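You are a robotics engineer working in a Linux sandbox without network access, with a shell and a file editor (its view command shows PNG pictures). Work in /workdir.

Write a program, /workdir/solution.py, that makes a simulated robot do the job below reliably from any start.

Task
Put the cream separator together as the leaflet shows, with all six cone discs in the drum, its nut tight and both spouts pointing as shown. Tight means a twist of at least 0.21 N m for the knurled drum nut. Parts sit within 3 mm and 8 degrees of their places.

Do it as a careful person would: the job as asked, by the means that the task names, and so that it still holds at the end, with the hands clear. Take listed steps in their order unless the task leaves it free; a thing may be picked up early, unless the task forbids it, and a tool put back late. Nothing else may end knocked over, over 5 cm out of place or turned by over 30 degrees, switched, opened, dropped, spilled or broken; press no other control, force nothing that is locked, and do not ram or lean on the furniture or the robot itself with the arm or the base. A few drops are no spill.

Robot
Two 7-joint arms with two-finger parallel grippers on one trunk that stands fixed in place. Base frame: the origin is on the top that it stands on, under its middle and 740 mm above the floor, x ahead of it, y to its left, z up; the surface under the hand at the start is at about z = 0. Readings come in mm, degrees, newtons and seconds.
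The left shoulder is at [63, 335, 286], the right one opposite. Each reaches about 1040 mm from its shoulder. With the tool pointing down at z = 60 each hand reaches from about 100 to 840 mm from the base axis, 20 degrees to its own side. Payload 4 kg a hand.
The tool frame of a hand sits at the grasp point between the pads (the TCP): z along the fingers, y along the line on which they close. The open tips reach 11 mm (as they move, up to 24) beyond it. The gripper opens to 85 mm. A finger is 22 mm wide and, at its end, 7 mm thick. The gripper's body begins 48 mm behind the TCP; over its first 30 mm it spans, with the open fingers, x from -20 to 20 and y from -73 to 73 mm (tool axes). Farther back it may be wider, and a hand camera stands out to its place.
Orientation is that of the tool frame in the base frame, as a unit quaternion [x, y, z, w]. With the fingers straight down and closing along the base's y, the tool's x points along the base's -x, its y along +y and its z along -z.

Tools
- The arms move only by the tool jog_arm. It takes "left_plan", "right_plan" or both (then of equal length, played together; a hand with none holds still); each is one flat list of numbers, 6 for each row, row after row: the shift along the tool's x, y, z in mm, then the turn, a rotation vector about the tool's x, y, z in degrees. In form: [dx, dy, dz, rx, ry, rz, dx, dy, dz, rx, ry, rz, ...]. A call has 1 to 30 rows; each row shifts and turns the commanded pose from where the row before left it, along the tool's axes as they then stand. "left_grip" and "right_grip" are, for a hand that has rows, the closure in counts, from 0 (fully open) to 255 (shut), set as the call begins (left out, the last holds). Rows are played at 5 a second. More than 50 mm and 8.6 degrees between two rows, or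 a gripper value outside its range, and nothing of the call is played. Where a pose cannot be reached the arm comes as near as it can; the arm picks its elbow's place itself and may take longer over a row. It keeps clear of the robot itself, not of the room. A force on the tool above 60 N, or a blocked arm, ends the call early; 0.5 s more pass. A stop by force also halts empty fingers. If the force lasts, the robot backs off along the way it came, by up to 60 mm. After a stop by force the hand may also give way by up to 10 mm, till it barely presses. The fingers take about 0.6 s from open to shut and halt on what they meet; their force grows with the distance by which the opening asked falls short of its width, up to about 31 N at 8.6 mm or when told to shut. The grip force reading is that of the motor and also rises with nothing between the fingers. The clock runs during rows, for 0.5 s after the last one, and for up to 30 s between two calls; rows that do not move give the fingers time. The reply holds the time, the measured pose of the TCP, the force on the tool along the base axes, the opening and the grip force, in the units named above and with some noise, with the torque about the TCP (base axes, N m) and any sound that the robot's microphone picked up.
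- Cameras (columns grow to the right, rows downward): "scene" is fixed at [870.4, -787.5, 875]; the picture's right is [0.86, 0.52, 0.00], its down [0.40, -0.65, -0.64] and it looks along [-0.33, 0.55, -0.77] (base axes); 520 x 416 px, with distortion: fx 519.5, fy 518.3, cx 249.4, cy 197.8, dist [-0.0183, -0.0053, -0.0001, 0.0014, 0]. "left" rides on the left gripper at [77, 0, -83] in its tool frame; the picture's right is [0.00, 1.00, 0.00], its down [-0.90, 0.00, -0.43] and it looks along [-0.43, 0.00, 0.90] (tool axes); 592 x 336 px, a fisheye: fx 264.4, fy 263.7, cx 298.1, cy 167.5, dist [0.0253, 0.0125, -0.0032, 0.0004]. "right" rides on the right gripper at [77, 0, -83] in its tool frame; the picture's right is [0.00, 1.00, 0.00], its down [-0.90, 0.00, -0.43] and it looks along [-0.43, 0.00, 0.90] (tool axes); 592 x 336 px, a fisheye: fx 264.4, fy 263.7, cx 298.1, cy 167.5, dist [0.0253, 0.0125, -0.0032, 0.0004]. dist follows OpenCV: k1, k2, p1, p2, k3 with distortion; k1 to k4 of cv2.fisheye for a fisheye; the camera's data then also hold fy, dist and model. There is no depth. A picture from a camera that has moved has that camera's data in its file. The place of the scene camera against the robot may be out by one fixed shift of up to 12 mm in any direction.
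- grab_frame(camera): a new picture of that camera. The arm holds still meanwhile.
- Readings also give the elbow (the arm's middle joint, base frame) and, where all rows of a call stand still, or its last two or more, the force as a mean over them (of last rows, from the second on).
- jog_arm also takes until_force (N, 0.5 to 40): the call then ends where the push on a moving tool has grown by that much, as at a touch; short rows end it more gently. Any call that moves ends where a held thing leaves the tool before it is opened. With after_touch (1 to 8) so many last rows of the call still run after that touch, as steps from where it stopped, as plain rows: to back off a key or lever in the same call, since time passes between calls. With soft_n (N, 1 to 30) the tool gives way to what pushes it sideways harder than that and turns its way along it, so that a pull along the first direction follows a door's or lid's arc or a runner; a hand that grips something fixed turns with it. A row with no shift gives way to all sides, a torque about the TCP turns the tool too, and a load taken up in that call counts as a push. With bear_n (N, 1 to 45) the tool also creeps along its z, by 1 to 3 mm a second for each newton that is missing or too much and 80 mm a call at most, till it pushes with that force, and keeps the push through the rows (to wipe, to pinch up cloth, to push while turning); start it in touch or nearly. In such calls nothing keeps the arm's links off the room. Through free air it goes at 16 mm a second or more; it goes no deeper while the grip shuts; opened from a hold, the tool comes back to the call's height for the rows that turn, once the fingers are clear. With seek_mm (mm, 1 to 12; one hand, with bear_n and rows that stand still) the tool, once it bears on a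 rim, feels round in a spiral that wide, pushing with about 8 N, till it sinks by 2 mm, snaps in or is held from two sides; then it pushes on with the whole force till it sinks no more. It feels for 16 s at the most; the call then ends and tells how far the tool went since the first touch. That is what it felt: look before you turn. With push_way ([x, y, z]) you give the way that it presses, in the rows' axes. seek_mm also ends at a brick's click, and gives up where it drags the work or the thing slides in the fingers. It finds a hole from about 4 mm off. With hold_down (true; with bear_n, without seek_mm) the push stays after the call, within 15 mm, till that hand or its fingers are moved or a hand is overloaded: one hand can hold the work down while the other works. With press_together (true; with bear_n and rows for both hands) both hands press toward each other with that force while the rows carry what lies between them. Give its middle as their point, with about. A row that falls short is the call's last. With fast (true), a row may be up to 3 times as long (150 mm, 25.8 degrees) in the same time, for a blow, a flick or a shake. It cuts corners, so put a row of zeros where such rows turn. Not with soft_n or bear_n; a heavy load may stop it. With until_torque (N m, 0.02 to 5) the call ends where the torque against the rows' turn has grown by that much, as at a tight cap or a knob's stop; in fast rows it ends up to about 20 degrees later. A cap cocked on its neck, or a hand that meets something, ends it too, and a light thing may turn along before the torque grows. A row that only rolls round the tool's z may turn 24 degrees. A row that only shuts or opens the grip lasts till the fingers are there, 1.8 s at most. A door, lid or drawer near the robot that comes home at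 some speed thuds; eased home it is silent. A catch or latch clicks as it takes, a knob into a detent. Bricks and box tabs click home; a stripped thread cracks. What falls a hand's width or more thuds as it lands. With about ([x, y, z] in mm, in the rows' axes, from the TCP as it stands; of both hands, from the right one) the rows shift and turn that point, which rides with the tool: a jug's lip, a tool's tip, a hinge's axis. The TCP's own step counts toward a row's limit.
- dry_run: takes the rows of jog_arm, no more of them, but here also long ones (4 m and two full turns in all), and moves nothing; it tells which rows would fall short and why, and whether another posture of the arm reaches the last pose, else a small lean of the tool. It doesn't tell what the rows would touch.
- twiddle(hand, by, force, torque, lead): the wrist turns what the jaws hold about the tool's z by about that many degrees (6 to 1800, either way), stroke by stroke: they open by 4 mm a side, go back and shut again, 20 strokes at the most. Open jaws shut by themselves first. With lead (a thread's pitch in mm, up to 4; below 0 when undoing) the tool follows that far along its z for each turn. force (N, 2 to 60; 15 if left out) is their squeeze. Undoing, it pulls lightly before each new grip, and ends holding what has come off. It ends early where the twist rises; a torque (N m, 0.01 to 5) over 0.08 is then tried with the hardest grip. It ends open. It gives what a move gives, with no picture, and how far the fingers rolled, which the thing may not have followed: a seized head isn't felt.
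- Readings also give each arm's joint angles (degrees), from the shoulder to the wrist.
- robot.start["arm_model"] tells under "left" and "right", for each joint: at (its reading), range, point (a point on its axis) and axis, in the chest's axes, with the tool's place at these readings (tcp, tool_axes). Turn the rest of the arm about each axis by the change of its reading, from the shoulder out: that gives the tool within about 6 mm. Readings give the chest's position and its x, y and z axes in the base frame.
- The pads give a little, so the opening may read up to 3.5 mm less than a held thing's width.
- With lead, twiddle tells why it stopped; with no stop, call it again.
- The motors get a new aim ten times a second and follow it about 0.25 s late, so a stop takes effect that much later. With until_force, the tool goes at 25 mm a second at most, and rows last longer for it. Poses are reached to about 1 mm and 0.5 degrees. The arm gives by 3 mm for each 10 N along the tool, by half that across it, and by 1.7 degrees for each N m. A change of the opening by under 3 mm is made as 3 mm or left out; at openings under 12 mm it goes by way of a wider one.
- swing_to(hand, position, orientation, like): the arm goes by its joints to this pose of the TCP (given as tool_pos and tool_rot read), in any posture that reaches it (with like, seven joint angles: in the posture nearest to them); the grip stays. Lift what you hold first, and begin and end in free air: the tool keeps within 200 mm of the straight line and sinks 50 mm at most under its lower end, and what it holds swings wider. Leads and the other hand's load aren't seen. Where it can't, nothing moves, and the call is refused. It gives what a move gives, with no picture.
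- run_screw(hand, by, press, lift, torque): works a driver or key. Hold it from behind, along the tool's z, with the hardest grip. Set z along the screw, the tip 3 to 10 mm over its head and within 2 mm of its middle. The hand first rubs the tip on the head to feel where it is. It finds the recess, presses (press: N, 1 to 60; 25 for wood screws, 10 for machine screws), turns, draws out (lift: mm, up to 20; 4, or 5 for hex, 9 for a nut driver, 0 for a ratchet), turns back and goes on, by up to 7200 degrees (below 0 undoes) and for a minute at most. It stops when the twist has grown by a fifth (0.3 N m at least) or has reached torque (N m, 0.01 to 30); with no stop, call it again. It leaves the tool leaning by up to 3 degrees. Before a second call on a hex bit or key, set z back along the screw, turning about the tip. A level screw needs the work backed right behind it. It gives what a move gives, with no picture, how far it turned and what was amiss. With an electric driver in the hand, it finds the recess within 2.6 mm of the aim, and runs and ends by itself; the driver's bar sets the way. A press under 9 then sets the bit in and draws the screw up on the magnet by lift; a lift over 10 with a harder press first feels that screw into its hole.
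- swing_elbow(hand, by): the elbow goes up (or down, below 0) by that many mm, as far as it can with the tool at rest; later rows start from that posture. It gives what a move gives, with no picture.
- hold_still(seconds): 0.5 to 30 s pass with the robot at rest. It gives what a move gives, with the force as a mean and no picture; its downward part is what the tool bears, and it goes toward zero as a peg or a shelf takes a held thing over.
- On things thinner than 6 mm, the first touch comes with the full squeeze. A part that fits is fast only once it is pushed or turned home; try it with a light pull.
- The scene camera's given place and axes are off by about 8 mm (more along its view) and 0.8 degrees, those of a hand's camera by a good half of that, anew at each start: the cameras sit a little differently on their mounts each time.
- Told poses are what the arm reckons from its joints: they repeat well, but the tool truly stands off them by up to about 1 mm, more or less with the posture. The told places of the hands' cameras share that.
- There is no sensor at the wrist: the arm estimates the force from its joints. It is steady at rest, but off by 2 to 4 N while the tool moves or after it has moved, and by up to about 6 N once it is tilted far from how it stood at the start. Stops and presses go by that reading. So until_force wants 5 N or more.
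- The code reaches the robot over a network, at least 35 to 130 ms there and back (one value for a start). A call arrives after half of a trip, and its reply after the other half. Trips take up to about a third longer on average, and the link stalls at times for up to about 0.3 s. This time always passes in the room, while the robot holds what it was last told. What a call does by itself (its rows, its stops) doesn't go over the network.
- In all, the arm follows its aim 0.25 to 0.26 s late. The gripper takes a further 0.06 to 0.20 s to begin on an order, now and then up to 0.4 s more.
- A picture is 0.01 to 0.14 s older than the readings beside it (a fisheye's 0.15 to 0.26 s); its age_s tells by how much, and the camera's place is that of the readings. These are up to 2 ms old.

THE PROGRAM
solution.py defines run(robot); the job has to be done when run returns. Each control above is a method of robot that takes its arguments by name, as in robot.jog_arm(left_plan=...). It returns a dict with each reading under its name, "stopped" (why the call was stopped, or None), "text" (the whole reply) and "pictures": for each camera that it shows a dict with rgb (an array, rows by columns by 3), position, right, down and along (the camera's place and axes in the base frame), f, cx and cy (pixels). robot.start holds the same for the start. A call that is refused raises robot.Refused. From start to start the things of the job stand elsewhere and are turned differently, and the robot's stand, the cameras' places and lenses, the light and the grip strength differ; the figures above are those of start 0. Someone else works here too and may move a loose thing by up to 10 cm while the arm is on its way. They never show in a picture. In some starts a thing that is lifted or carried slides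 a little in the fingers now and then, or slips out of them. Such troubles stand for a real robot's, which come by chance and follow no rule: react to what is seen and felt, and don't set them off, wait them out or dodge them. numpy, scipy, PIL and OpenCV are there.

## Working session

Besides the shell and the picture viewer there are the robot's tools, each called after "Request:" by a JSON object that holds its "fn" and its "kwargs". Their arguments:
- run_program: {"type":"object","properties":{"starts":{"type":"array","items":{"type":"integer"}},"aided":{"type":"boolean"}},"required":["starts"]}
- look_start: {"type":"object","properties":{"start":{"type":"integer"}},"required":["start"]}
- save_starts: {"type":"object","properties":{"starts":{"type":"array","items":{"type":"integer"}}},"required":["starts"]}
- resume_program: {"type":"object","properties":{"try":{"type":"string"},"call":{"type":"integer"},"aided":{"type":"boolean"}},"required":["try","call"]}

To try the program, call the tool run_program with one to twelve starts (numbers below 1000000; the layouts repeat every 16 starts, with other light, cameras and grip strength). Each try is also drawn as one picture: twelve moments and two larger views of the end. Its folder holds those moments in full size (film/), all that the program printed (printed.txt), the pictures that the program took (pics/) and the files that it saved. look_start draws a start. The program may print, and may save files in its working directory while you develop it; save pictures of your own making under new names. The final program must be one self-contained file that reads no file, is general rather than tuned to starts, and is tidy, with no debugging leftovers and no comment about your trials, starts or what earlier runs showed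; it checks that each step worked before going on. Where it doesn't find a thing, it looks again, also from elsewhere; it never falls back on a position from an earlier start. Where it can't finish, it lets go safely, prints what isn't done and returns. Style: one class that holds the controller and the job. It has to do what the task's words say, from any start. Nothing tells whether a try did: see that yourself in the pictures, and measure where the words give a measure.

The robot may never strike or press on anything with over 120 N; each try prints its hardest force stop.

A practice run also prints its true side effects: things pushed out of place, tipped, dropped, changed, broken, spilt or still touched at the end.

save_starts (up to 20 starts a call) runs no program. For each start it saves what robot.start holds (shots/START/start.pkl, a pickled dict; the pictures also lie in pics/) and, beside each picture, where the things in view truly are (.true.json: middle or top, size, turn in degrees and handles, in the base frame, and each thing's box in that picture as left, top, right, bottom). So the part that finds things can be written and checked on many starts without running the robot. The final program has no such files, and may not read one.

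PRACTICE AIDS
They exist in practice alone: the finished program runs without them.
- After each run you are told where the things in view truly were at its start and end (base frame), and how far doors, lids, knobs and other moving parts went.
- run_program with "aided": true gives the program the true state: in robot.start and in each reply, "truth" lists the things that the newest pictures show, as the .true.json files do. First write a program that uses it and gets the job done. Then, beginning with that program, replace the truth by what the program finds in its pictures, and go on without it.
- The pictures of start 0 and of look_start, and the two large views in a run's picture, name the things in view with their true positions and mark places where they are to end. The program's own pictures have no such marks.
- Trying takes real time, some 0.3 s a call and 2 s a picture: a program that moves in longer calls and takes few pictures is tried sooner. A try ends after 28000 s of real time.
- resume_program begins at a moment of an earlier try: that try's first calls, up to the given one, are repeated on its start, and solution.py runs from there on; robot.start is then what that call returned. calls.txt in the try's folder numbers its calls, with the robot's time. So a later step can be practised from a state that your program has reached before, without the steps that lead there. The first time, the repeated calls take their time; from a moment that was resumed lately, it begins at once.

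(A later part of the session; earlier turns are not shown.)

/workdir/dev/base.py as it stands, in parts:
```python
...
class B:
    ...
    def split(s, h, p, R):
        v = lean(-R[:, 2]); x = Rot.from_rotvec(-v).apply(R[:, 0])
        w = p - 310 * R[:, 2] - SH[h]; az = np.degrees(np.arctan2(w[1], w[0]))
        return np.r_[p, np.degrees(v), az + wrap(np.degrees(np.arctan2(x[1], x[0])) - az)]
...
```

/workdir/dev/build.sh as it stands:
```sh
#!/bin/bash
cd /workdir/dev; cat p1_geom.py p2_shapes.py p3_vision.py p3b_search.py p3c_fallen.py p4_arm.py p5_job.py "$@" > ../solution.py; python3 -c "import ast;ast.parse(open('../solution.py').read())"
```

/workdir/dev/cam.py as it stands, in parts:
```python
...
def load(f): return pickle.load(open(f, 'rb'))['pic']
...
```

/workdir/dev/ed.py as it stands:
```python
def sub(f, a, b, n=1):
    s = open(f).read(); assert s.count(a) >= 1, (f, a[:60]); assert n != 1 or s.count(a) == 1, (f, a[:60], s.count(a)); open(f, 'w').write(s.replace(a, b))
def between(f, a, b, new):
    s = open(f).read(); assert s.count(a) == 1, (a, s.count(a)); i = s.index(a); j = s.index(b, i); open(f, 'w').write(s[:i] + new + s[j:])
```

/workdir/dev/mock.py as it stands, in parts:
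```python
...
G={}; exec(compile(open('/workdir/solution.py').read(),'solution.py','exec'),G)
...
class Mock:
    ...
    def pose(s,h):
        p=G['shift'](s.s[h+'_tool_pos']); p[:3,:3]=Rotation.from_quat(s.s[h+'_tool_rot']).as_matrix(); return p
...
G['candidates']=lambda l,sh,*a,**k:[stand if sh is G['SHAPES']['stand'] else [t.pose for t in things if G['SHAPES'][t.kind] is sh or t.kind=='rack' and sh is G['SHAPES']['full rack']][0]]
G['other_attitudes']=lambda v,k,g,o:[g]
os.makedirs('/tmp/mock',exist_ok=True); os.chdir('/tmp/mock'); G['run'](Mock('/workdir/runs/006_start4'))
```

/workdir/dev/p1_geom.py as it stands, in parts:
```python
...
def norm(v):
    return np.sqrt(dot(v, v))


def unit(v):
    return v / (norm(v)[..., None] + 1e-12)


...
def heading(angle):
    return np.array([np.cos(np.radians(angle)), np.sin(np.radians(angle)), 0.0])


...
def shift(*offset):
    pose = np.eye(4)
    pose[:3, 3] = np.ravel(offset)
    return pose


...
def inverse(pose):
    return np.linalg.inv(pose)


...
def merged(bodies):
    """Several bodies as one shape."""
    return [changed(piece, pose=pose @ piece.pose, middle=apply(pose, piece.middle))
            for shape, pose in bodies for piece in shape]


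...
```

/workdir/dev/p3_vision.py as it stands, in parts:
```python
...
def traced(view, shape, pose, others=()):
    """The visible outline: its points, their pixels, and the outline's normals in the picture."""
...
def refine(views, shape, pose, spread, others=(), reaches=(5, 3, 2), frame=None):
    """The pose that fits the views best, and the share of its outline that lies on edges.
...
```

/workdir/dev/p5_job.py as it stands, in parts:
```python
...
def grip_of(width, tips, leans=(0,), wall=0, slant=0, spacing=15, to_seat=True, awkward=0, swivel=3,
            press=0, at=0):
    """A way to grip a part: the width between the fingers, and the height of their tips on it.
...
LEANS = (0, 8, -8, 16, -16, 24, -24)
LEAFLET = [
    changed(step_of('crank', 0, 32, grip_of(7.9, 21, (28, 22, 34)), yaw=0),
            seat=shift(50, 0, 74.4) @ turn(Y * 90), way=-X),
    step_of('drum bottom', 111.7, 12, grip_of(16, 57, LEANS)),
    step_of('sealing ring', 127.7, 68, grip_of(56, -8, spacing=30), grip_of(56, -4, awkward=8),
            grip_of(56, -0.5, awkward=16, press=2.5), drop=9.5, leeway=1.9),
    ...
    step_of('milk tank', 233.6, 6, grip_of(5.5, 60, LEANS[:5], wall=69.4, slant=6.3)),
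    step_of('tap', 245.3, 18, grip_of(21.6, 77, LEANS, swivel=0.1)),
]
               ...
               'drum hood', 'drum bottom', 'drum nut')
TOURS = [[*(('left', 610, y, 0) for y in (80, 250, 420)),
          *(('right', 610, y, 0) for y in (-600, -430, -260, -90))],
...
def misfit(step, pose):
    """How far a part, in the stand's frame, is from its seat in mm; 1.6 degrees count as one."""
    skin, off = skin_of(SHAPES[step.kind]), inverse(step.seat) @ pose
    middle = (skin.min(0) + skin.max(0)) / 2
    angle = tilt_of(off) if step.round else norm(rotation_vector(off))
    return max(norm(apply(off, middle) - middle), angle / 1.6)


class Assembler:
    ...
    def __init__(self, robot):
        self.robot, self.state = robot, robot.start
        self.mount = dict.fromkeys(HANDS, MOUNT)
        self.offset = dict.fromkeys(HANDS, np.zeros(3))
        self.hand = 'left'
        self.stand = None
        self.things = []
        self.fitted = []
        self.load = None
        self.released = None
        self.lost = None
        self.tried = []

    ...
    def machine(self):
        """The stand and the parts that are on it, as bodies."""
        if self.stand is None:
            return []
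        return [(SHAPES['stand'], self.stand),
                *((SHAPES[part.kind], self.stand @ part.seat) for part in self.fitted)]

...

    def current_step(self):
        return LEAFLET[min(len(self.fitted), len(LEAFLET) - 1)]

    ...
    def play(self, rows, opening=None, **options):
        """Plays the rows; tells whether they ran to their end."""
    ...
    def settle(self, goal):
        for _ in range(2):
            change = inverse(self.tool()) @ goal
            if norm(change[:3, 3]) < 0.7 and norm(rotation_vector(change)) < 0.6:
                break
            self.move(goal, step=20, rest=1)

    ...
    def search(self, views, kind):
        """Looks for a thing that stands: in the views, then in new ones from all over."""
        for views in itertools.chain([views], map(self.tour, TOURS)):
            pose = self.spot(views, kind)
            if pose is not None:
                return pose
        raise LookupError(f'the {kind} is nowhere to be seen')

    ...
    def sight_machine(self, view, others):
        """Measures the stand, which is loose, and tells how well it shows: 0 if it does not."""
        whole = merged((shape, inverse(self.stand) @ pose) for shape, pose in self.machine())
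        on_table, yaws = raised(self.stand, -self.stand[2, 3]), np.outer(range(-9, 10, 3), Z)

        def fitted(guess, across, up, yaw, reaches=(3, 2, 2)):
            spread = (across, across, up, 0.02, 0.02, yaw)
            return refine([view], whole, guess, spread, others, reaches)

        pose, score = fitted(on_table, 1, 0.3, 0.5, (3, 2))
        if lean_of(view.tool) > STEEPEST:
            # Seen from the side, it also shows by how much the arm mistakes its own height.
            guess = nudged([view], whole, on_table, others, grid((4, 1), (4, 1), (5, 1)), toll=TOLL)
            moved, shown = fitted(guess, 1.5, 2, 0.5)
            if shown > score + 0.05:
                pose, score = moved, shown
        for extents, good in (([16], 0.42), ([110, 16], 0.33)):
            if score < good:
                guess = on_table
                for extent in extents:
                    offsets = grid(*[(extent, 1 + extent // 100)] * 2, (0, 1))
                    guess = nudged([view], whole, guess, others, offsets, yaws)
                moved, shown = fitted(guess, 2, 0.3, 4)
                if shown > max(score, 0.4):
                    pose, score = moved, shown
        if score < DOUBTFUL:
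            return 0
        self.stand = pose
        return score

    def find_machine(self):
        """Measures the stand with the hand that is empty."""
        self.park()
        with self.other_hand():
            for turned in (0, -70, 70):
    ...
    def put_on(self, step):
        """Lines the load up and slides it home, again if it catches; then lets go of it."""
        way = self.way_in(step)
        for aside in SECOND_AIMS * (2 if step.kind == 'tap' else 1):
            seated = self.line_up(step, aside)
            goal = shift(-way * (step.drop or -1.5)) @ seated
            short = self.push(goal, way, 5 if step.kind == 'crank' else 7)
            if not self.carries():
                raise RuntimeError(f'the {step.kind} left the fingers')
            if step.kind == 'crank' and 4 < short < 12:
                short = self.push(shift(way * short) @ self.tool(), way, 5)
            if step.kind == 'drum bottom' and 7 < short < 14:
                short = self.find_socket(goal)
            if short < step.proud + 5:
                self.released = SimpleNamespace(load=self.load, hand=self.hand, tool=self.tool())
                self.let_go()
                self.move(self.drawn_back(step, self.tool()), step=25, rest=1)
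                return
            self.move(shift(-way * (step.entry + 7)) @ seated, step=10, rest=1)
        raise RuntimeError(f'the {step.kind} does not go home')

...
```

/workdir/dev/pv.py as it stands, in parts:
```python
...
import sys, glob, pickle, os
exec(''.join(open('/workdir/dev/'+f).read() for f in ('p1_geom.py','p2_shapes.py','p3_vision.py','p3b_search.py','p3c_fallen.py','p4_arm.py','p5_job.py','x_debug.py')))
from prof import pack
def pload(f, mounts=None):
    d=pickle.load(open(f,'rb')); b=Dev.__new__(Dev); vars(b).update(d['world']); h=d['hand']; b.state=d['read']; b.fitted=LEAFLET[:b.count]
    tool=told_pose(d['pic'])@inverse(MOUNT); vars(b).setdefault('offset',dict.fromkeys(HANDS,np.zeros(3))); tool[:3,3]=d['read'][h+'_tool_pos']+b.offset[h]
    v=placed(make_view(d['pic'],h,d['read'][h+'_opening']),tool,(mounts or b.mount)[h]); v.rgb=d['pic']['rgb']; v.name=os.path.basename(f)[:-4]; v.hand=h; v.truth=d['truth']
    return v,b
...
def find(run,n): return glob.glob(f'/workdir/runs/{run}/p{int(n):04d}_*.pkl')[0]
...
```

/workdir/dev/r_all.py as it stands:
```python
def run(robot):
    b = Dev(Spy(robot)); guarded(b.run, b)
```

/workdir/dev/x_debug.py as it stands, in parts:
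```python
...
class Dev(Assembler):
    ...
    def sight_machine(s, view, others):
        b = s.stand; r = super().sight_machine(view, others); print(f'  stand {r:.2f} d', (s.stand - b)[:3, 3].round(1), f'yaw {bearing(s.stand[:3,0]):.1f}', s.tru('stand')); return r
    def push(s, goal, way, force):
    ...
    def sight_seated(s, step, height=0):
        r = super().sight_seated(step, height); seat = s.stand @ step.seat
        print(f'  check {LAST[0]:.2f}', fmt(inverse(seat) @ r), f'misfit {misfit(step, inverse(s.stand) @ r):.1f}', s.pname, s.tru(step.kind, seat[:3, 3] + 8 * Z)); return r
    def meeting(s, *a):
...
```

```bash
cd /workdir/dev; export OMP_NUM_THREADS=1 OPENBLAS_NUM_THREADS=1; cat > t56.py <<'E'
exec(open('/workdir/dev/pv.py').read().split("if __name__")[0])
import re
T={151:((520,-76,104),(523,-87),(522,-86)),171:((520,-75,90),(520,-85),(521,-86)),172:((529,26,86),(529,16),(529,15)),173:((520,-175,90),(520,-187),(520,-187)),174:((518,-127,96),(519,-136),(519,-136)),175:((530,-77,91),(532,-88),(533,-89)),176:((526,-179,91),(526,-189),(526,-189)),177:((551,-74,89),(550,-85),(551,-84)),178:((520,-175,90),(520,-186),(520,-185)),179:((511,-180,89),(510,-189),(511,-190)),180:((520,-75,90),(520,-83),(520,-83)),181:((510,-79,93),(510,-90),(510,-89))}
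f=lambda a:'(%4.1f %4.1f)'%tuple(a[:2])
for s,(st,ch,tk) in T.items():
    run=f'057_start{s}'; axis=np.array(st[:2])-11*heading(st[2])[:2]
    snaps=sorted(glob.glob(f'/workdir/runs/{run}/snap*.pkl'),key=lambda f:int(f.split('snap')[-1][:-4])); W=[pickle.load(open(x,'rb')) for x in snaps]
    by={}
    for w in W: by.setdefault(w['count'],w)
    print(s,'est-axis',*[f"{k}{by[k]['hand'][0]}"+f(by[k]['stand'][:2,3]-axis) for k in (0,9,10,11,12,13,14,16)],'| true ch',f(ch-axis),'tank',f(tk-axis))
    out=[]
    for l in open(f'/workdir/runs/{run}/log.txt'):
        m=re.search(r'check.*p(\d{4})_._(skim|cream|float_ch|milk)',l)
        if m:
            v,b=pload(find(run,m.group(1))); k=b.count; b.fitted=LEAFLET[:k+1]
            for j in (11,12):
                if j<=k: pass
            M=b.machine(); base=merged((sh,inverse(b.stand)@p) for sh,p in M[:2])
            p,sc=refine([v],base,b.stand,(3,3,0.3,0.02,0.02,1),M[2:],(4,3,2))
            n=len(traced(v,base,b.stand,M[2:])[0])
            sh,q=M[-1]; q2,sc2=refine([v],sh[:1],q,(3,3,0.3,0.3,0.3,0.1),M[:-1],(4,3,2),q)
            out.append(f'{m.group(2)[:5]} base{f(p[:2,3]-axis)} {sc:.2f} n{n} part{f(q2[:2,3]-axis)}')
    print('     ',' | '.join(out))
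E
python3 t56.py
```

```text
151 est-axis 0r(-3.3  0.4) 9r(-2.9  0.1) 10r(-3.3  0.6) 11r(-1.2  0.3) 12l(-3.1  0.2) 13l(-3.2 -0.1) 14l(-3.1 -0.3) 16l(-3.1 -0.2) | true ch ( 0.3 -0.3) tank (-0.7  0.7)
      skim base(-3.3  0.1) 0.47 n372 part(-2.6 -0.4) | cream base(-4.8  2.6) 0.66 n201 part(-2.5 -0.6) | float base(-3.0 -0.5) 0.60 n174 part(-3.5 -0.5) | milk base(-2.1  3.9) 0.65 n204 part(-3.8  0.5)
171 est-axis 0l(-0.6 -0.4) 9r(-0.5 -0.3) 10r(-0.4 -0.4) 11r(-0.7 -0.1) 12r(-0.3 -0.8) 13r(-0.3 -0.2) 14l(-0.6  0.8) 16l(-0.5 -0.5) | true ch ( 0.0  1.0) tank ( 1.0  0.0)
      skim base(-0.4 -1.0) 0.71 n210 part( 0.0  0.2) | cream base(-0.5 -0.4) 0.54 n311 part( 0.1  0.8) | float base(-3.1  1.8) 0.60 n222 part(-0.6  0.9) | milk base( 1.1  2.7) 0.61 n201 part(-0.1 -0.3)
172 est-axis 0l(-1.3  0.2) 9r(-1.4  0.1) 10r(-1.3 -0.2) 11r(-1.0 -0.0) 12l(-1.2  0.4) 13l(-1.3  0.1) 14l(-1.6  0.9) 16l(-1.2  0.9) | true ch ( 0.8  1.0) tank ( 0.8 -0.0)
      skim base(-1.2  0.1) 0.49 n339 part(-0.9 -0.3) | cream base( 0.9  2.7) 0.69 n194 part(-1.3  0.3) | float base(-1.1 -0.1) 0.59 n222 part(-2.0  1.6) | milk base(-1.5  0.2) 0.50 n296 part(-0.8  1.1)
173 est-axis 0r(-0.6 -0.9) 9r(-0.5 -0.9) 10r(-0.8 -0.4) 11r(-0.4  0.1) 12r(-0.7 -0.4) 13r(-0.1 -0.7) 14l(-1.0 -1.4) 16r(-0.2 -0.7) | true ch ( 0.0 -1.0) tank ( 0.0 -1.0)
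      skim base(-0.6  1.4) 0.50 n189 part(-1.7 -0.5) | cream base(-0.6  0.1) 0.52 n182 part(-1.0 -0.9) | float base(-0.8  1.6) 0.70 n191 part(-0.2 -1.4) | milk base(-4.0 -1.5) 0.54 n163 part( 0.4 -1.0)
174 est-axis 0l( 0.9  0.9) 9r( 0.5  1.3) 10r( 0.9  0.8) 11r( 1.3  1.2) 12r( 1.2  1.2) 13r( 0.9  1.4) 14l( 1.1  2.4) 16l( 0.5  2.8) | true ch (-0.1  1.9) tank (-0.1  1.9)
      skim base( 0.5  1.4) 0.55 n400 part( 1.0  2.2) | cream base( 1.0  0.5) 0.61 n206 part( 1.1  2.2) | float base( 0.9  1.4) 0.56 n305 part( 1.2  2.6) | milk base( 0.2  2.2) 0.52 n376 part( 0.8  2.5)
175 est-axis 0r( 0.1  0.5) 9r( 0.2  0.1) 10r(-0.1  0.0) 11r( 0.6  0.3) 12l( 0.4  0.5) 13l( 0.5  0.4) 14l( 0.8 -0.4) 16l( 1.7 -0.4) | true ch ( 1.8 -0.0) tank ( 2.8 -1.0)
      skim base( 0.0 -0.1) 0.51 n322 part( 1.6  0.2) | cream base(-0.7  2.8) 0.66 n187 part( 1.0  0.5) | float base(-1.7  2.2) 0.66 n179 part( 0.8 -0.2) | milk base( 2.7  3.0) 0.62 n184 part( 2.0 -0.6)
176 est-axis 0l(-0.2  0.6) 9r(-0.1  0.5) 10r( 0.0  0.4) 11r( 0.3  0.4) 12r( 0.4  0.1) 13r( 0.5  0.6) 14l(-0.5  1.1) 16l(-0.9  1.6) | true ch (-0.2  1.0) tank (-0.2  1.0)
      skim base( 2.2  3.0) 0.61 n218 part( 0.6  0.5) | cream base( 0.4  0.9) 0.50 n312 part( 0.9  1.3) | float base(-1.0  2.7) 0.69 n191 part(-0.6  1.1) | milk base(-0.1  2.4) 0.47 n254 part(-1.3  1.8)
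177 est-axis 0l(-0.4  0.4) 9r(-0.6  0.6) 10r(-0.8  0.4) 11r(-0.5  0.7) 12l(-0.4  0.1) 13l(-0.7  0.2) 14l(-0.6  0.1) 16l(-0.1  0.5) | true ch (-0.8 -0.0) tank ( 0.2  1.0)
      skim base(-0.4  0.0) 0.52 n372 part(-0.6  0.3) | cream base(-1.2  3.4) 0.67 n200 part(-0.4  0.2) | float base(-2.2  3.4) 0.71 n193 part(-0.7 -0.4) | milk base( 0.2  0.4) 0.52 n376 part( 0.2  0.8)
178 est-axis 0r(-0.3  0.0) 9r( 0.0 -0.0) 10r(-0.1  0.1) 11r(-0.4  0.3) 12r(-0.2  0.8) 13r(-0.1  0.5) 14l( 0.3  1.1) 16r(-0.3  1.1) | true ch ( 0.0  0.0) tank ( 0.0  1.0)
      skim base(-0.6  0.6) 0.56 n345 part(-0.0  1.6) | cream base(-0.5 -0.0) 0.69 n160 part( 0.5  1.4) | float base( 0.1  0.5) 0.53 n262 part( 0.2  0.6) | milk base(-3.9 -0.2) 0.62 n137 part(-0.2  1.0)
179 est-axis 0l(-0.8 -0.4) 9r(-1.2  0.5) 10r(-1.0  0.3) 11r(-0.6  0.2) 12r(-0.4  0.4) 13r(-0.7 -0.1) 14l(-1.0  0.5) 16r(-1.4  1.0) | true ch (-0.8  2.0) tank ( 0.2  1.0)
      skim base(-0.9  0.6) 0.51 n353 part(-0.6 -0.5) | cream base(-0.8  2.7) 0.56 n185 part(-1.3  0.5) | float base(-0.5  0.2) 0.50 n215 part(-0.9  1.3) | milk base(-1.3  2.0) 0.48 n152 part(-0.9  1.0)
180 est-axis 0r( 0.5 -0.1) 9r( 0.1 -0.1) 10r( 0.3  0.1) 11r( 0.2  0.2) 12l( 0.6 -0.2) 13l( 0.6  2.1) 14l( 0.5  2.5) 16l( 0.6  3.7) | true ch ( 0.0  3.0) tank ( 0.0  3.0)
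      skim base(-0.9 -0.0) 0.42 n360 part( 0.7  0.9) | cream base( 2.5  3.0) 0.63 n198 part( 0.9  1.6) | float base(-2.4  3.0) 0.66 n183 part( 0.5  3.0) | milk base(-1.1  4.3) 0.53 n182 part( 0.1  3.5)
181 est-axis 0r(-0.2  0.1) 9r(-0.1 -0.0) 10r(-0.4  0.1) 11r(-0.3  0.5) 12l(-0.0  0.6) 13l( 0.0  0.3) 14l( 0.3  0.6) 16l(-0.1  0.3) | true ch (-0.6 -0.0) tank (-0.6  1.0)
      skim base( 0.0  0.5) 0.45 n373 part(-0.3 -0.0) | cream base(-1.1  3.2) 0.68 n200 part( 0.3  1.0) | float base(-2.2 -0.2) 0.53 n231 part( 0.5  0.9) | milk base(-1.6  3.3) 0.59 n184 part(-0.5  1.5)
```

```bash
cd /workdir/dev; export OMP_NUM_THREADS=1 OPENBLAS_NUM_THREADS=1; for r in 046 049 054 057; do for d in ../runs/${r}_*; do grep "check.*_tap" $d/log.txt | sed 's/.*misfit \([0-9.]*\).*/\1/' | tr '\n' '>' ; echo -n " "; done; echo; done
python3 - <<'E'
from ed import sub
sub('p5_job.py', """        self.stand = None
        self.things = []
""", """        self.stand = None
        self.axis = np.zeros(3)
        self.things = []
""")
sub('p5_job.py', """            return 0
        self.stand = pose
        return score
""", """            return 0
        self.stand = pose
        if norm(self.drift()) > 5:
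            self.axis = pose[:3, 3]
        elif not any(part.kind in STACKED for part in self.fitted):
            self.axis = self.axis + 0.4 * self.drift()
        return score
""")
sub('p5_job.py', """    def current_step(self):""", """    def drift(self):
        \"\"\"How far the machine seems to be from where the bare stand was last seen.

        Seen from above it is mostly the top of a stack, and each joint in that has play.
        \"\"\"
        return (self.stand[:3, 3] - self.axis) * (1, 1, 0)

    def current_step(self):""")
sub('p5_job.py', """            if short < step.proud + 5:
                self.released""", """            if short < step.proud + 5:
                if step.kind in STACKED[1:]:
                    back = -unit(self.drift()) * min(norm(self.drift()), 2)
                    self.settle(shift(back) @ seated)
                self.released""")
sub('p5_job.py', """TOURS = [[""", """STACKED = ('skim milk spout', 'cream spout', 'float chamber', 'milk tank')
TOURS = [[""")
sub('p5_job.py', "grip_of(21.6, 77, LEANS, swivel=0.1)),", "grip_of(21.6, 77, LEANS, swivel=0.1), leeway=2),")
sub('x_debug.py', """print(f'  stand {r:.2f} d', (s.stand - b)[:3, 3].round(1),""", """print(f'  stand {r:.2f} d', (s.stand - b)[:3, 3].round(1), 'drift', s.drift()[:2].round(1),""")
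sub('x_debug.py', """f'misfit {misfit(step, inverse(s.stand) @ r):.1f}',""", """f'misfit {misfit(step, inverse(s.stand) @ r):.1f}', 'abs', (r[:2, 3] - s.axis[:2]).round(1),""")
sub('mock.py', "G['other_attitudes']=", "G['darkest']=lambda v,p,o:p; G['blackness']=lambda *a:1\nG['other_attitudes']=")
E
sed -n 25,32p p1_geom.py; ./build.sh; awk 'length>100' ../solution.py; ./build.sh x_debug.py r_all.py; timeout 500 python3 mock.py 6 | tail -5
```

```text
3.1>4.2>5.3>6.2>0.5> 0.9> 0.8> 5.7>5.1>5.5>6.8>2.3> 0.3> 0.6> 0.8> 0.7> 0.7> 0.6> 0.4> 0.3> 
0.2> 5.5>0.4> 0.8> 0.8> 0.7> 0.7> 0.4> 5.1>1.8> 0.7> 0.4> 0.3> 0.9> 
0.5> 1.0> 1.3> 0.4> 0.5> 0.6> 4.5>0.6> 4.5>0.2> 5.6>1.8> 0.8> 0.4> 5.3>4.5>0.6> 
0.7> 1.3> 0.4> 0.5> 0.4> 0.9> 0.5> 0.5> 0.7> 1.0> 2.2> 3.9>2.3> 
def norm(v):
    return np.sqrt(dot(v, v))


def unit(v):
    return v / (norm(v)[..., None] + 1e-12)


17 fitted; finished ; t 452.0000000000001 ['skim milk spout needed another grip.']
```

```bash
cd /workdir/dev; export OMP_NUM_THREADS=1 OPENBLAS_NUM_THREADS=1; python3 - <<'E'
from ed import sub
sub('p5_job.py', """                if step.kind in STACKED[1:]:
                    back = -unit(self.drift()) * min(norm(self.drift()), 2)
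                    self.settle(shift(back) @ seated)
""", """                if step.kind in STACKED:
                    to_axis = -unit(self.drift()) * min(norm(self.drift()), 2)
                    self.settle(shift(to_axis + (short + 0.5) * Z) @ goal)
""")
E
./build.sh; awk 'length>100' ../solution.py; ./build.sh x_debug.py r_all.py; timeout 500 python3 mock.py 6 | tail -5
```

```text
17 fitted; finished ; t 449.0000000000001 ['skim milk spout needed another grip.']
```

Request:
{"fn": "run_program", "kwargs": {"starts": [174,175,179,180,182,183,184,185,186,187,188,189]}}

```text
start 174: the program ran to its end; ended at 852 s after 466 calls; force stops 0; side effects: none; picture: runs/058_start174/film.png
truly, at the start (base frame, mm): separator stand middle [518.0, -127.0, 62.0], turned 96.0 degrees; crank middle [435.0, 108.0, 21.0], turned 83.0 degrees; drum bottom middle [626.0, -534.0, 42.0], turned -5.0 degrees; sealing ring middle [502.0, -350.0, 24.0], turned 89.0 degrees; cone disc middle [661.0, -437.0, 29.0], turned 89.0 degrees; cone disc middle [662.0, -352.0, 29.0], turned 89.0 degrees; cone disc middle [663.0, -267.0, 29.0], turned 89.0 degrees; cone disc middle [581.0, -436.0, 29.0], turned 89.0 degrees; cone disc middle [582.0, -351.0, 29.0], turned 89.0 degrees; cone disc middle [583.0, -266.0, 29.0], turned 89.0 degrees; drum hood middle [655.0, -55.0, 25.0], turned 144.0 degrees; skim milk spout middle [646.0, 112.0, 44.0], turned 33.0 degrees; cream spout middle [543.0, 130.0, 31.0], turned 133.0 degrees; float chamber middle [627.0, 319.0, 31.0], turned -99.0 degrees; float middle [437.0, -549.0, 14.0], turned -179.0 degrees; milk tank middle [447.0, 362.0, 51.0], turned -58.0 degrees
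truly, at the end (base frame, mm): separator stand middle [518.0, -127.0, 62.0], turned 96.0 degrees; crank middle [510.0, -54.0, 47.0], turned 96.0 degrees; skim milk spout middle [539.0, -149.0, 134.0], turned 96.0 degrees; cream spout middle [536.0, -123.0, 183.0], turned 96.0 degrees; float chamber middle [519.0, -137.0, 219.0], turned -100.0 degrees; milk tank middle [518.0, -137.0, 277.0], turned -78.0 degrees; tap rod middle [519.0, -136.0, 293.0], turned 98.0 degrees; separator leaflet middle [244.0, -384.0, 133.0], turned 88.0 degrees; left separator board middle [541.0, -350.0, 22.0], turned 89.0 degrees; right separator board middle [547.0, 186.0, 5.0], turned 83.0 degrees
17 fitted; finished ; t 851.6 ['cone disc left the fingers.', 'cone disc needed another grip.', 'skim milk spout needed another grip.', 'float left the fingers.']

start 175: the program ran to its end; ended at 681 s after 370 calls; force stops 0; side effects: none; picture: runs/058_start175/film.png
truly, at the start (base frame, mm): separator stand middle [530.0, -77.0, 62.0], turned 91.0 degrees; crank middle [442.0, 132.0, 21.0], turned 91.0 degrees; drum bottom middle [680.0, -448.0, 42.0], turned -178.0 degrees; sealing ring middle [509.0, -300.0, 24.0], turned 93.0 degrees; cone disc middle [673.0, -377.0, 29.0], turned 93.0 degrees; cone disc middle [669.0, -292.0, 29.0], turned 93.0 degrees; cone disc middle [665.0, -207.0, 29.0], turned 93.0 degrees; cone disc middle [593.0, -381.0, 29.0], turned 93.0 degrees; cone disc middle [589.0, -296.0, 29.0], turned 93.0 degrees; cone disc middle [585.0, -211.0, 29.0], turned 93.0 degrees; drum hood middle [505.0, -215.0, 35.0], turned 93.0 degrees; skim milk spout middle [650.0, 165.0, 44.0], turned 41.0 degrees; cream spout middle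 [545.0, 168.0, 31.0], turned 141.0 degrees; float chamber middle [650.0, 352.0, 31.0], turned 23.0 degrees; float middle [357.0, 18.0, 14.0], turned -101.0 degrees; milk tank middle [487.0, 412.0, 48.0], turned -103.0 degrees
truly, at the end (base frame, mm): separator stand middle [530.0, -77.0, 62.0], turned 91.0 degrees; crank middle [529.0, -4.0, 47.0], turned 91.0 degrees; skim milk spout middle [550.0, -101.0, 134.0], turned 91.0 degrees; cream spout middle [549.0, -73.0, 183.0], turned 91.0 degrees; float chamber middle [531.0, -88.0, 219.0], turned -20.0 degrees; milk tank middle [532.0, -88.0, 277.0], turned -175.0 degrees; tap rod middle [532.0, -87.0, 293.0], turned 103.0 degrees; separator leaflet middle [256.0, -348.0, 133.0], turned 87.0 degrees; left separator board middle [549.0, -298.0, 22.0], turned 93.0 degrees; right separator board middle [541.0, 225.0, 5.0], turned 91.0 degrees
17 fitted; finished ; t 681.4 []

start 179: the program ran to its end; ended at 780 s after 404 calls; force stops 0; side effects: none; picture: runs/058_start179/film.png
truly, at the start (base frame, mm): separator stand middle [511.0, -180.0, 62.0], turned 89.0 degrees; crank middle [442.0, 52.0, 21.0], turned 101.0 degrees; drum bottom middle [668.0, -244.0, 42.0], turned -31.0 degrees; sealing ring middle [520.0, -403.0, 24.0], turned 88.0 degrees; cone disc middle [677.0, -494.0, 29.0], turned 88.0 degrees; cone disc middle [680.0, -409.0, 29.0], turned 88.0 degrees; cone disc middle [683.0, -324.0, 29.0], turned 88.0 degrees; cone disc middle [597.0, -491.0, 29.0], turned 88.0 degrees; cone disc middle [600.0, -406.0, 29.0], turned 88.0 degrees; cone disc middle [603.0, -321.0, 29.0], turned 88.0 degrees; drum hood middle [523.0, -318.0, 35.0], turned 88.0 degrees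; skim milk spout middle [643.0, 118.0, 44.0], turned 51.0 degrees; cream spout middle [538.0, 104.0, 31.0], turned 151.0 degrees; float chamber middle [606.0, 360.0, 27.0], turned 111.0 degrees; float middle [523.0, -599.0, 14.0], turned 124.0 degrees; milk tank middle [430.0, 218.0, 53.0], turned 101.0 degrees
truly, at the end (base frame, mm): separator stand middle [511.0, -180.0, 62.0], turned 89.0 degrees; crank middle [512.0, -107.0, 47.0], turned 89.0 degrees; skim milk spout middle [529.0, -205.0, 134.0], turned 88.0 degrees; cream spout middle [530.0, -179.0, 183.0], turned 88.0 degrees; float chamber middle [511.0, -191.0, 219.0], turned 48.0 degrees; float middle [510.0, -192.0, 224.0], turned 172.0 degrees; milk tank middle [511.0, -192.0, 277.0], turned 69.0 degrees; tap rod middle [511.0, -192.0, 293.0], turned -148.0 degrees; left separator board middle [560.0, -404.0, 22.0], turned 88.0 degrees; separator leaflet middle [241.0, -424.0, 133.0], turned 91.0 degrees; right separator board middle [526.0, 160.0, 5.0], turned 101.0 degrees
17 fitted; finished ; t 779.5 ['skim milk spout needed another grip.', 'skim milk spout is no longer where it was.']

start 180: the program ran to its end; ended at 742 s after 400 calls; force stops 0; side effects: none; picture: runs/058_start180/film.png
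truly, at the start (base frame, mm): separator stand middle [520.0, -75.0, 62.0], turned 90.0 degrees; crank middle [422.0, 150.0, 21.0], turned 88.0 degrees; drum bottom middle [471.0, -412.0, 52.0], turned 47.0 degrees; sealing ring middle [515.0, -321.0, 24.0], turned 90.0 degrees; cone disc middle [676.0, -405.0, 29.0], turned 90.0 degrees; cone disc middle [675.0, -320.0, 29.0], turned 90.0 degrees; cone disc middle [675.0, -235.0, 29.0], turned 90.0 degrees; cone disc middle [596.0, -406.0, 29.0], turned 90.0 degrees; cone disc middle [595.0, -321.0, 29.0], turned 90.0 degrees; cone disc middle [595.0, -236.0, 29.0], turned 90.0 degrees; drum hood middle [673.0, -74.0, 25.0], turned 31.0 degrees; skim milk spout middle [632.0, 171.0, 44.0], turned 38.0 degrees; cream spout middle [527.0, 180.0, 31.0], turned 138.0 degrees; float chamber middle [652.0, 369.0, 31.0], turned -144.0 degrees; float middle [410.0, -288.0, 24.0], turned 84.0 degrees; milk tank middle [446.0, 315.0, 53.0], turned 88.0 degrees
truly, at the end (base frame, mm): separator stand middle [520.0, -75.0, 62.0], turned 90.0 degrees; skim milk spout middle [538.0, -99.0, 134.0], turned 90.0 degrees; cream spout middle [538.0, -72.0, 183.0], turned 91.0 degrees; float chamber middle [519.0, -85.0, 219.0], turned 175.0 degrees; milk tank middle [519.0, -86.0, 277.0], turned 30.0 degrees; tap rod middle [519.0, -86.0, 293.0], turned 103.0 degrees; separator leaflet middle [248.0, -360.0, 133.0], turned 87.0 degrees; left separator board middle [555.0, -321.0, 22.0], turned 90.0 degrees; right separator board middle [527.0, 237.0, 5.0], turned 88.0 degrees
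17 fitted; finished ; t 741.7 ['skim milk spout is no longer where it was.']

start 182: the program ran to its end; ended at 769 s after 405 calls; force stops 0; side effects: none; picture: runs/058_start182/film.png
truly, at the start (base frame, mm): separator stand middle [523.0, -171.0, 62.0], turned 81.0 degrees; crank middle [425.0, 33.0, 21.0], turned 92.0 degrees; drum bottom middle [484.0, -522.0, 52.0], turned -19.0 degrees; sealing ring middle [508.0, -421.0, 24.0], turned 91.0 degrees; cone disc middle [670.0, -502.0, 29.0], turned 91.0 degrees; cone disc middle [668.0, -417.0, 29.0], turned 91.0 degrees; cone disc middle [666.0, -332.0, 29.0], turned 91.0 degrees; cone disc middle [590.0, -504.0, 29.0], turned 91.0 degrees; cone disc middle [588.0, -419.0, 29.0], turned 91.0 degrees; cone disc middle [586.0, -334.0, 29.0], turned 91.0 degrees; drum hood middle [561.0, -638.0, 25.0], turned 35.0 degrees; skim milk spout middle [632.0, 70.0, 44.0], turned 42.0 degrees; cream spout middle [527.0, 71.0, 31.0], turned 142.0 degrees; float chamber middle [647.0, 316.0, 27.0], turned 11.0 degrees; float middle [388.0, -141.0, 14.0], turned 142.0 degrees; milk tank middle [396.0, 271.0, 53.0], turned -57.0 degrees
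truly, at the end (base frame, mm): separator stand middle [523.0, -171.0, 62.0], turned 81.0 degrees; crank middle [535.0, -99.0, 47.0], turned 81.0 degrees; skim milk spout middle [538.0, -200.0, 134.0], turned 81.0 degrees; cream spout middle [542.0, -172.0, 183.0], turned 81.0 degrees; float chamber middle [521.0, -181.0, 219.0], turned -5.0 degrees; milk tank middle [521.0, -182.0, 277.0], turned -84.0 degrees; tap rod middle [521.0, -182.0, 293.0], turned 108.0 degrees; left separator board middle [548.0, -420.0, 22.0], turned 91.0 degrees; separator leaflet middle [243.0, -410.0, 133.0], turned 82.0 degrees; right separator board middle [523.0, 128.0, 5.0], turned 92.0 degrees
17 fitted; finished ; t 769.2 ['sealing ring slid in the fingers.', 'drum hood left the fingers.', 'drum hood left the fingers.']

start 183: the program ran to its end; ended at 704 s after 385 calls; force stops 0; side effects: none; picture: runs/058_start183/film.png
truly, at the start (base frame, mm): separator stand middle [520.0, -76.0, 62.0], turned 104.0 degrees; crank middle [442.0, 171.0, 21.0], turned 88.0 degrees; drum bottom middle [569.0, -479.0, 42.0], turned 50.0 degrees; sealing ring middle [507.0, -311.0, 24.0], turned 87.0 degrees; cone disc middle [662.0, -406.0, 29.0], turned 87.0 degrees; cone disc middle [667.0, -321.0, 29.0], turned 87.0 degrees; cone disc middle [672.0, -236.0, 29.0], turned 87.0 degrees; cone disc middle [582.0, -401.0, 29.0], turned 87.0 degrees; cone disc middle [587.0, -316.0, 29.0], turned 87.0 degrees; cone disc middle [592.0, -231.0, 29.0], turned 87.0 degrees; drum hood middle [356.0, 37.0, 25.0], turned 137.0 degrees; skim milk spout middle [652.0, 190.0, 44.0], turned 38.0 degrees; cream spout middle [547.0, 201.0, 31.0], turned 138.0 degrees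; float chamber middle [654.0, 438.0, 27.0], turned 12.0 degrees; float middle [397.0, -291.0, 24.0], turned -55.0 degrees; milk tank middle [478.0, 401.0, 53.0], turned 86.0 degrees
truly, at the end (base frame, mm): separator stand middle [520.0, -76.0, 62.0], turned 104.0 degrees; crank middle [503.0, -5.0, 47.0], turned 104.0 degrees; skim milk spout middle [544.0, -94.0, 134.0], turned 105.0 degrees; cream spout middle [539.0, -69.0, 183.0], turned 104.0 degrees; float chamber middle [524.0, -86.0, 219.0], turned -44.0 degrees; milk tank middle [524.0, -87.0, 277.0], turned 10.0 degrees; tap rod middle [525.0, -86.0, 293.0], turned 103.0 degrees; separator leaflet middle [246.0, -366.0, 133.0], turned 88.0 degrees; left separator board middle [547.0, -314.0, 22.0], turned 87.0 degrees; right separator board middle [547.0, 258.0, 5.0], turned 88.0 degrees
17 fitted; finished ; t 703.9 []

start 184: the program ran to its end; ended at 720 s after 384 calls; force stops 0; side effects: none; picture: runs/058_start184/film.png
truly, at the start (base frame, mm): separator stand middle [537.0, -175.0, 62.0], turned 83.0 degrees; crank middle [435.0, 71.0, 21.0], turned 86.0 degrees; drum bottom middle [422.0, -587.0, 42.0], turned 158.0 degrees; sealing ring middle [508.0, -410.0, 24.0], turned 88.0 degrees; cone disc middle [666.0, -499.0, 29.0], turned 88.0 degrees; cone disc middle [668.0, -414.0, 29.0], turned 88.0 degrees; cone disc middle [670.0, -329.0, 29.0], turned 88.0 degrees; cone disc middle [586.0, -497.0, 29.0], turned 88.0 degrees; cone disc middle [588.0, -412.0, 29.0], turned 88.0 degrees; cone disc middle [591.0, -327.0, 29.0], turned 88.0 degrees; drum hood middle [679.0, -78.0, 25.0], turned 128.0 degrees; skim milk spout middle [645.0, 82.0,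 44.0], turned 36.0 degrees; cream spout middle [541.0, 96.0, 31.0], turned 136.0 degrees; float chamber middle [713.0, 323.0, 26.0], turned -91.0 degrees; float middle [505.0, -600.0, 14.0], turned -81.0 degrees; milk tank middle [503.0, 311.0, 53.0], turned -126.0 degrees
truly, at the end (base frame, mm): separator stand middle [537.0, -175.0, 62.0], turned 83.0 degrees; crank middle [545.0, -103.0, 47.0], turned 83.0 degrees; skim milk spout middle [553.0, -201.0, 134.0], turned 83.0 degrees; cream spout middle [556.0, -175.0, 183.0], turned 81.0 degrees; float chamber middle [535.0, -186.0, 219.0], turned 174.0 degrees; milk tank middle [535.0, -185.0, 277.0], turned 113.0 degrees; tap rod middle [536.0, -185.0, 293.0], turned 108.0 degrees; separator leaflet middle [250.0, -432.0, 133.0], turned 92.0 degrees; left separator board middle [548.0, -411.0, 22.0], turned 88.0 degrees; right separator board middle [543.0, 153.0, 5.0], turned 86.0 degrees
17 fitted; finished ; t 720.3 ['skim milk spout needed another grip.']

start 185: the program ran to its end; ended at 913 s after 459 calls; force stops 0; side effects: none; picture: runs/058_start185/film.png
truly, at the start (base frame, mm): separator stand middle [517.0, -174.0, 62.0], turned 96.0 degrees; crank middle [461.0, 62.0, 21.0], turned 89.0 degrees; drum bottom middle [497.0, -504.0, 52.0], turned 86.0 degrees; sealing ring middle [503.0, -419.0, 24.0], turned 86.0 degrees; cone disc middle [657.0, -515.0, 29.0], turned 86.0 degrees; cone disc middle [663.0, -430.0, 29.0], turned 86.0 degrees; cone disc middle [669.0, -346.0, 29.0], turned 86.0 degrees; cone disc middle [577.0, -510.0, 29.0], turned 86.0 degrees; cone disc middle [583.0, -425.0, 29.0], turned 86.0 degrees; cone disc middle [589.0,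 -340.0, 29.0], turned 86.0 degrees; drum hood middle [509.0, -335.0, 35.0], turned 86.0 degrees; skim milk spout middle [670.0, 87.0, 44.0], turned 39.0 degrees; cream spout middle [565.0, 94.0, 31.0], turned 139.0 degrees; float chamber middle [707.0, 335.0, 27.0], turned 86.0 degrees; float middle [417.0, -527.0, 24.0], turned -153.0 degrees; milk tank middle [560.0, 334.0, 49.0], turned 172.0 degrees
truly, at the end (base frame, mm): separator stand middle [517.0, -174.0, 62.0], turned 96.0 degrees; crank middle [509.0, -102.0, 47.0], turned 96.0 degrees; skim milk spout middle [538.0, -196.0, 134.0], turned 95.0 degrees; cream spout middle [534.0, -170.0, 183.0], turned 95.0 degrees; float chamber middle [517.0, -185.0, 219.0], turned 71.0 degrees; milk tank middle [518.0, -185.0, 277.0], turned 59.0 degrees; tap rod middle [518.0, -184.0, 293.0], turned 95.0 degrees; left separator board middle [543.0, -422.0, 22.0], turned 86.0 degrees; separator leaflet middle [246.0, -433.0, 133.0], turned 90.0 degrees; right separator board middle [564.0, 151.0, 5.0], turned 89.0 degrees
17 fitted; finished ; t 913.1 ['drum nut left the fingers.', 'drum nut left the fingers.', 'skim milk spout needed another grip.', 'milk tank left the fingers.']

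start 186: the program ran to its end; ended at 932 s after 394 calls; force stops 0; side effects: none; picture: runs/058_start186/film.png
truly, at the start (base frame, mm): separator stand middle [520.0, -75.0, 62.0], turned 90.0 degrees; crank middle [429.0, 168.0, 21.0], turned 84.0 degrees; drum bottom middle [512.0, -469.0, 42.0], turned 102.0 degrees; sealing ring middle [502.0, -312.0, 24.0], turned 89.0 degrees; cone disc middle [661.0, -400.0, 29.0], turned 89.0 degrees; cone disc middle [662.0, -315.0, 29.0], turned 89.0 degrees; cone disc middle [664.0, -230.0, 29.0], turned 89.0 degrees; cone disc middle [581.0, -399.0, 29.0], turned 89.0 degrees; cone disc middle [582.0, -314.0, 29.0], turned 89.0 degrees; cone disc middle [584.0, -229.0, 29.0], turned 89.0 degrees; drum hood middle [676.0, -90.0, 25.0], turned 121.0 degrees; skim milk spout middle [640.0, 174.0, 44.0], turned 34.0 degrees; cream spout middle [536.0, 190.0, 31.0], turned 134.0 degrees; float chamber middle [621.0, 381.0, 31.0], turned 175.0 degrees; float middle [597.0, -486.0, 14.0], turned 27.0 degrees; milk tank middle [467.0, 393.0, 53.0], turned -117.0 degrees
truly, at the end (base frame, mm): separator stand middle [550.0, -8.0, 62.0], turned 89.0 degrees; crank middle [385.0, -26.0, 11.0], turned 144.0 degrees; drum bottom middle [512.0, -469.0, 42.0], turned 102.0 degrees; sealing ring middle [502.0, -312.0, 24.0], turned 89.0 degrees; cone disc middle [661.0, -400.0, 29.0], turned 89.0 degrees; cone disc middle [662.0, -315.0, 29.0], turned 89.0 degrees; cone disc middle [664.0, -230.0, 29.0], turned 89.0 degrees; cone disc middle [581.0, -399.0, 29.0], turned 89.0 degrees; cone disc middle [582.0, -314.0, 29.0], turned 89.0 degrees; cone disc middle [584.0, -229.0, 29.0], turned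 89.0 degrees; drum hood middle [676.0, -90.0, 25.0], turned 121.0 degrees; skim milk spout middle [640.0, 174.0, 44.0], turned 34.0 degrees; cream spout middle [536.0, 204.0, 31.0], turned 137.0 degrees; float chamber middle [621.0, 381.0, 31.0], turned 175.0 degrees; float middle [597.0, -486.0, 14.0], turned 27.0 degrees; milk tank middle [467.0, 394.0, 53.0], turned -117.0 degrees
0 fitted; finished ; t 931.7 ['crank needed another grip.', 'crank needed another grip.', 'crank needed another grip.', 'crank needed another grip.', 'crank needed another grip.', 'crank needed another grip.', 'crank needed another grip.', 'crank needed another grip.', 'crank needed another grip.', 'crank needed another grip.', 'crank needed another grip.', 'crank needed another grip.', 'crank needed another grip.', 'crank needed another grip.', ' step failed too often.']

start 187: the program ran to its end; ended at 721 s after 403 calls; force stops 0; side effects: none; picture: runs/058_start187/film.png
truly, at the start (base frame, mm): separator stand middle [520.0, -75.0, 62.0], turned 90.0 degrees; crank middle [453.0, 138.0, 21.0], turned 93.0 degrees; drum bottom middle [545.0, -500.0, 42.0], turned 56.0 degrees; sealing ring middle [505.0, -320.0, 24.0], turned 90.0 degrees; cone disc middle [665.0, -405.0, 29.0], turned 90.0 degrees; cone disc middle [665.0, -320.0, 29.0], turned 90.0 degrees; cone disc middle [665.0, -235.0, 29.0], turned 90.0 degrees; cone disc middle [585.0, -405.0, 29.0], turned 90.0 degrees; cone disc middle [585.0, -320.0, 29.0], turned 90.0 degrees; cone disc middle [585.0, -235.0, 29.0], turned 90.0 degrees; drum hood middle [505.0, -235.0, 35.0], turned 90.0 degrees; skim milk spout middle [696.0, -84.0, 34.0], turned -133.0 degrees; cream spout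 middle [556.0, 176.0, 31.0], turned 143.0 degrees; float chamber middle [712.0, 272.0, 31.0], turned -62.0 degrees; float middle [429.0, -481.0, 14.0], turned 57.0 degrees; milk tank middle [509.0, 417.0, 48.0], turned 122.0 degrees
truly, at the end (base frame, mm): separator stand middle [520.0, -75.0, 62.0], turned 90.0 degrees; skim milk spout middle [538.0, -100.0, 134.0], turned 89.0 degrees; cream spout middle [539.0, -73.0, 183.0], turned 88.0 degrees; float chamber middle [519.0, -85.0, 219.0], turned -105.0 degrees; milk tank middle [520.0, -86.0, 277.0], turned 53.0 degrees; tap rod middle [519.0, -86.0, 293.0], turned 104.0 degrees; separator leaflet middle [263.0, -387.0, 133.0], turned 88.0 degrees; left separator board middle [545.0, -320.0, 22.0], turned 90.0 degrees; right separator board middle [551.0, 233.0, 5.0], turned 93.0 degrees
17 fitted; finished ; t 721.3 ['crank did not come up.']

start 188: the program ran to its end; ended at 672 s after 352 calls; force stops 0; side effects: none; picture: runs/058_start188/film.png
truly, at the start (base frame, mm): separator stand middle [529.0, 26.0, 62.0], turned 86.0 degrees; crank middle [430.0, 251.0, 21.0], turned 90.0 degrees; drum bottom middle [574.0, -398.0, 42.0], turned -52.0 degrees; sealing ring middle [505.0, -220.0, 24.0], turned 90.0 degrees; cone disc middle [665.0, -305.0, 29.0], turned 90.0 degrees; cone disc middle [665.0, -220.0, 29.0], turned 90.0 degrees; cone disc middle [665.0, -135.0, 29.0], turned 90.0 degrees; cone disc middle [585.0, -305.0, 29.0], turned 90.0 degrees; cone disc middle [585.0, -220.0, 29.0], turned 90.0 degrees; cone disc middle [585.0, -135.0, 29.0], turned 90.0 degrees; drum hood middle [364.0, 94.0, 25.0], turned 24.0 degrees; skim milk spout middle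 [639.0, 279.0, 44.0], turned 40.0 degrees; cream spout middle [534.0, 285.0, 31.0], turned 140.0 degrees; float chamber middle [680.0, 491.0, 28.0], turned -143.0 degrees; float middle [455.0, -382.0, 14.0], turned 14.0 degrees; milk tank middle [477.0, 480.0, 53.0], turned 8.0 degrees
truly, at the end (base frame, mm): separator stand middle [529.0, 26.0, 62.0], turned 86.0 degrees; crank middle [535.0, 98.0, 47.0], turned 86.0 degrees; skim milk spout middle [546.0, 0.0, 134.0], turned 86.0 degrees; cream spout middle [548.0, 27.0, 183.0], turned 86.0 degrees; float chamber middle [529.0, 15.0, 219.0], turned 168.0 degrees; milk tank middle [529.0, 15.0, 277.0], turned -60.0 degrees; tap rod middle [528.0, 14.0, 293.0], turned 104.0 degrees; right separator board middle [532.0, 342.0, 5.0], turned 90.0 degrees; separator leaflet middle [245.0, -240.0, 133.0], turned 98.0 degrees; left separator board middle [545.0, -220.0, 22.0], turned 90.0 degrees
17 fitted; finished ; t 671.5 []

start 189: the program ran to its end; ended at 804 s after 426 calls; force stops 0; side effects: none; picture: runs/058_start189/film.png
truly, at the start (base frame, mm): separator stand middle [520.0, -175.0, 62.0], turned 90.0 degrees; crank middle [434.0, 34.0, 21.0], turned 92.0 degrees; drum bottom middle [512.0, -603.0, 42.0], turned -6.0 degrees; sealing ring middle [503.0, -447.0, 24.0], turned 96.0 degrees; cone disc middle [671.0, -515.0, 29.0], turned 96.0 degrees; cone disc middle [662.0, -430.0, 29.0], turned 96.0 degrees; cone disc middle [654.0, -346.0, 29.0], turned 96.0 degrees; cone disc middle [592.0, -523.0, 29.0], turned 96.0 degrees; cone disc middle [583.0, -439.0, 29.0], turned 96.0 degrees; cone disc middle [574.0, -354.0, 29.0], turned 96.0 degrees; drum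 hood middle [686.0, -139.0, 25.0], turned -30.0 degrees; skim milk spout middle [642.0, 68.0, 44.0], turned 42.0 degrees; cream spout middle [537.0, 71.0, 31.0], turned 142.0 degrees; float chamber middle [683.0, 230.0, 31.0], turned 77.0 degrees; float middle [649.0, -255.0, 14.0], turned -116.0 degrees; milk tank middle [383.0, 280.0, 49.0], turned -129.0 degrees
truly, at the end (base frame, mm): separator stand middle [520.0, -175.0, 62.0], turned 90.0 degrees; skim milk spout middle [538.0, -200.0, 134.0], turned 89.0 degrees; cream spout middle [539.0, -173.0, 183.0], turned 90.0 degrees; float chamber middle [520.0, -186.0, 219.0], turned 12.0 degrees; float middle [520.0, -187.0, 224.0], turned -113.0 degrees; milk tank middle [521.0, -187.0, 277.0], turned -126.0 degrees; tap rod middle [521.0, -187.0, 293.0], turned 123.0 degrees; left separator board middle [543.0, -443.0, 22.0], turned 96.0 degrees; separator leaflet middle [241.0, -479.0, 133.0], turned 91.0 degrees; right separator board middle [533.0, 127.0, 5.0], turned 92.0 degrees
17 fitted; finished ; t 803.9 ['sealing ring slid in the fingers.', 'drum nut left the fingers.', 'skim milk spout needed another grip.', 'cream spout is no longer where it was.']
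```

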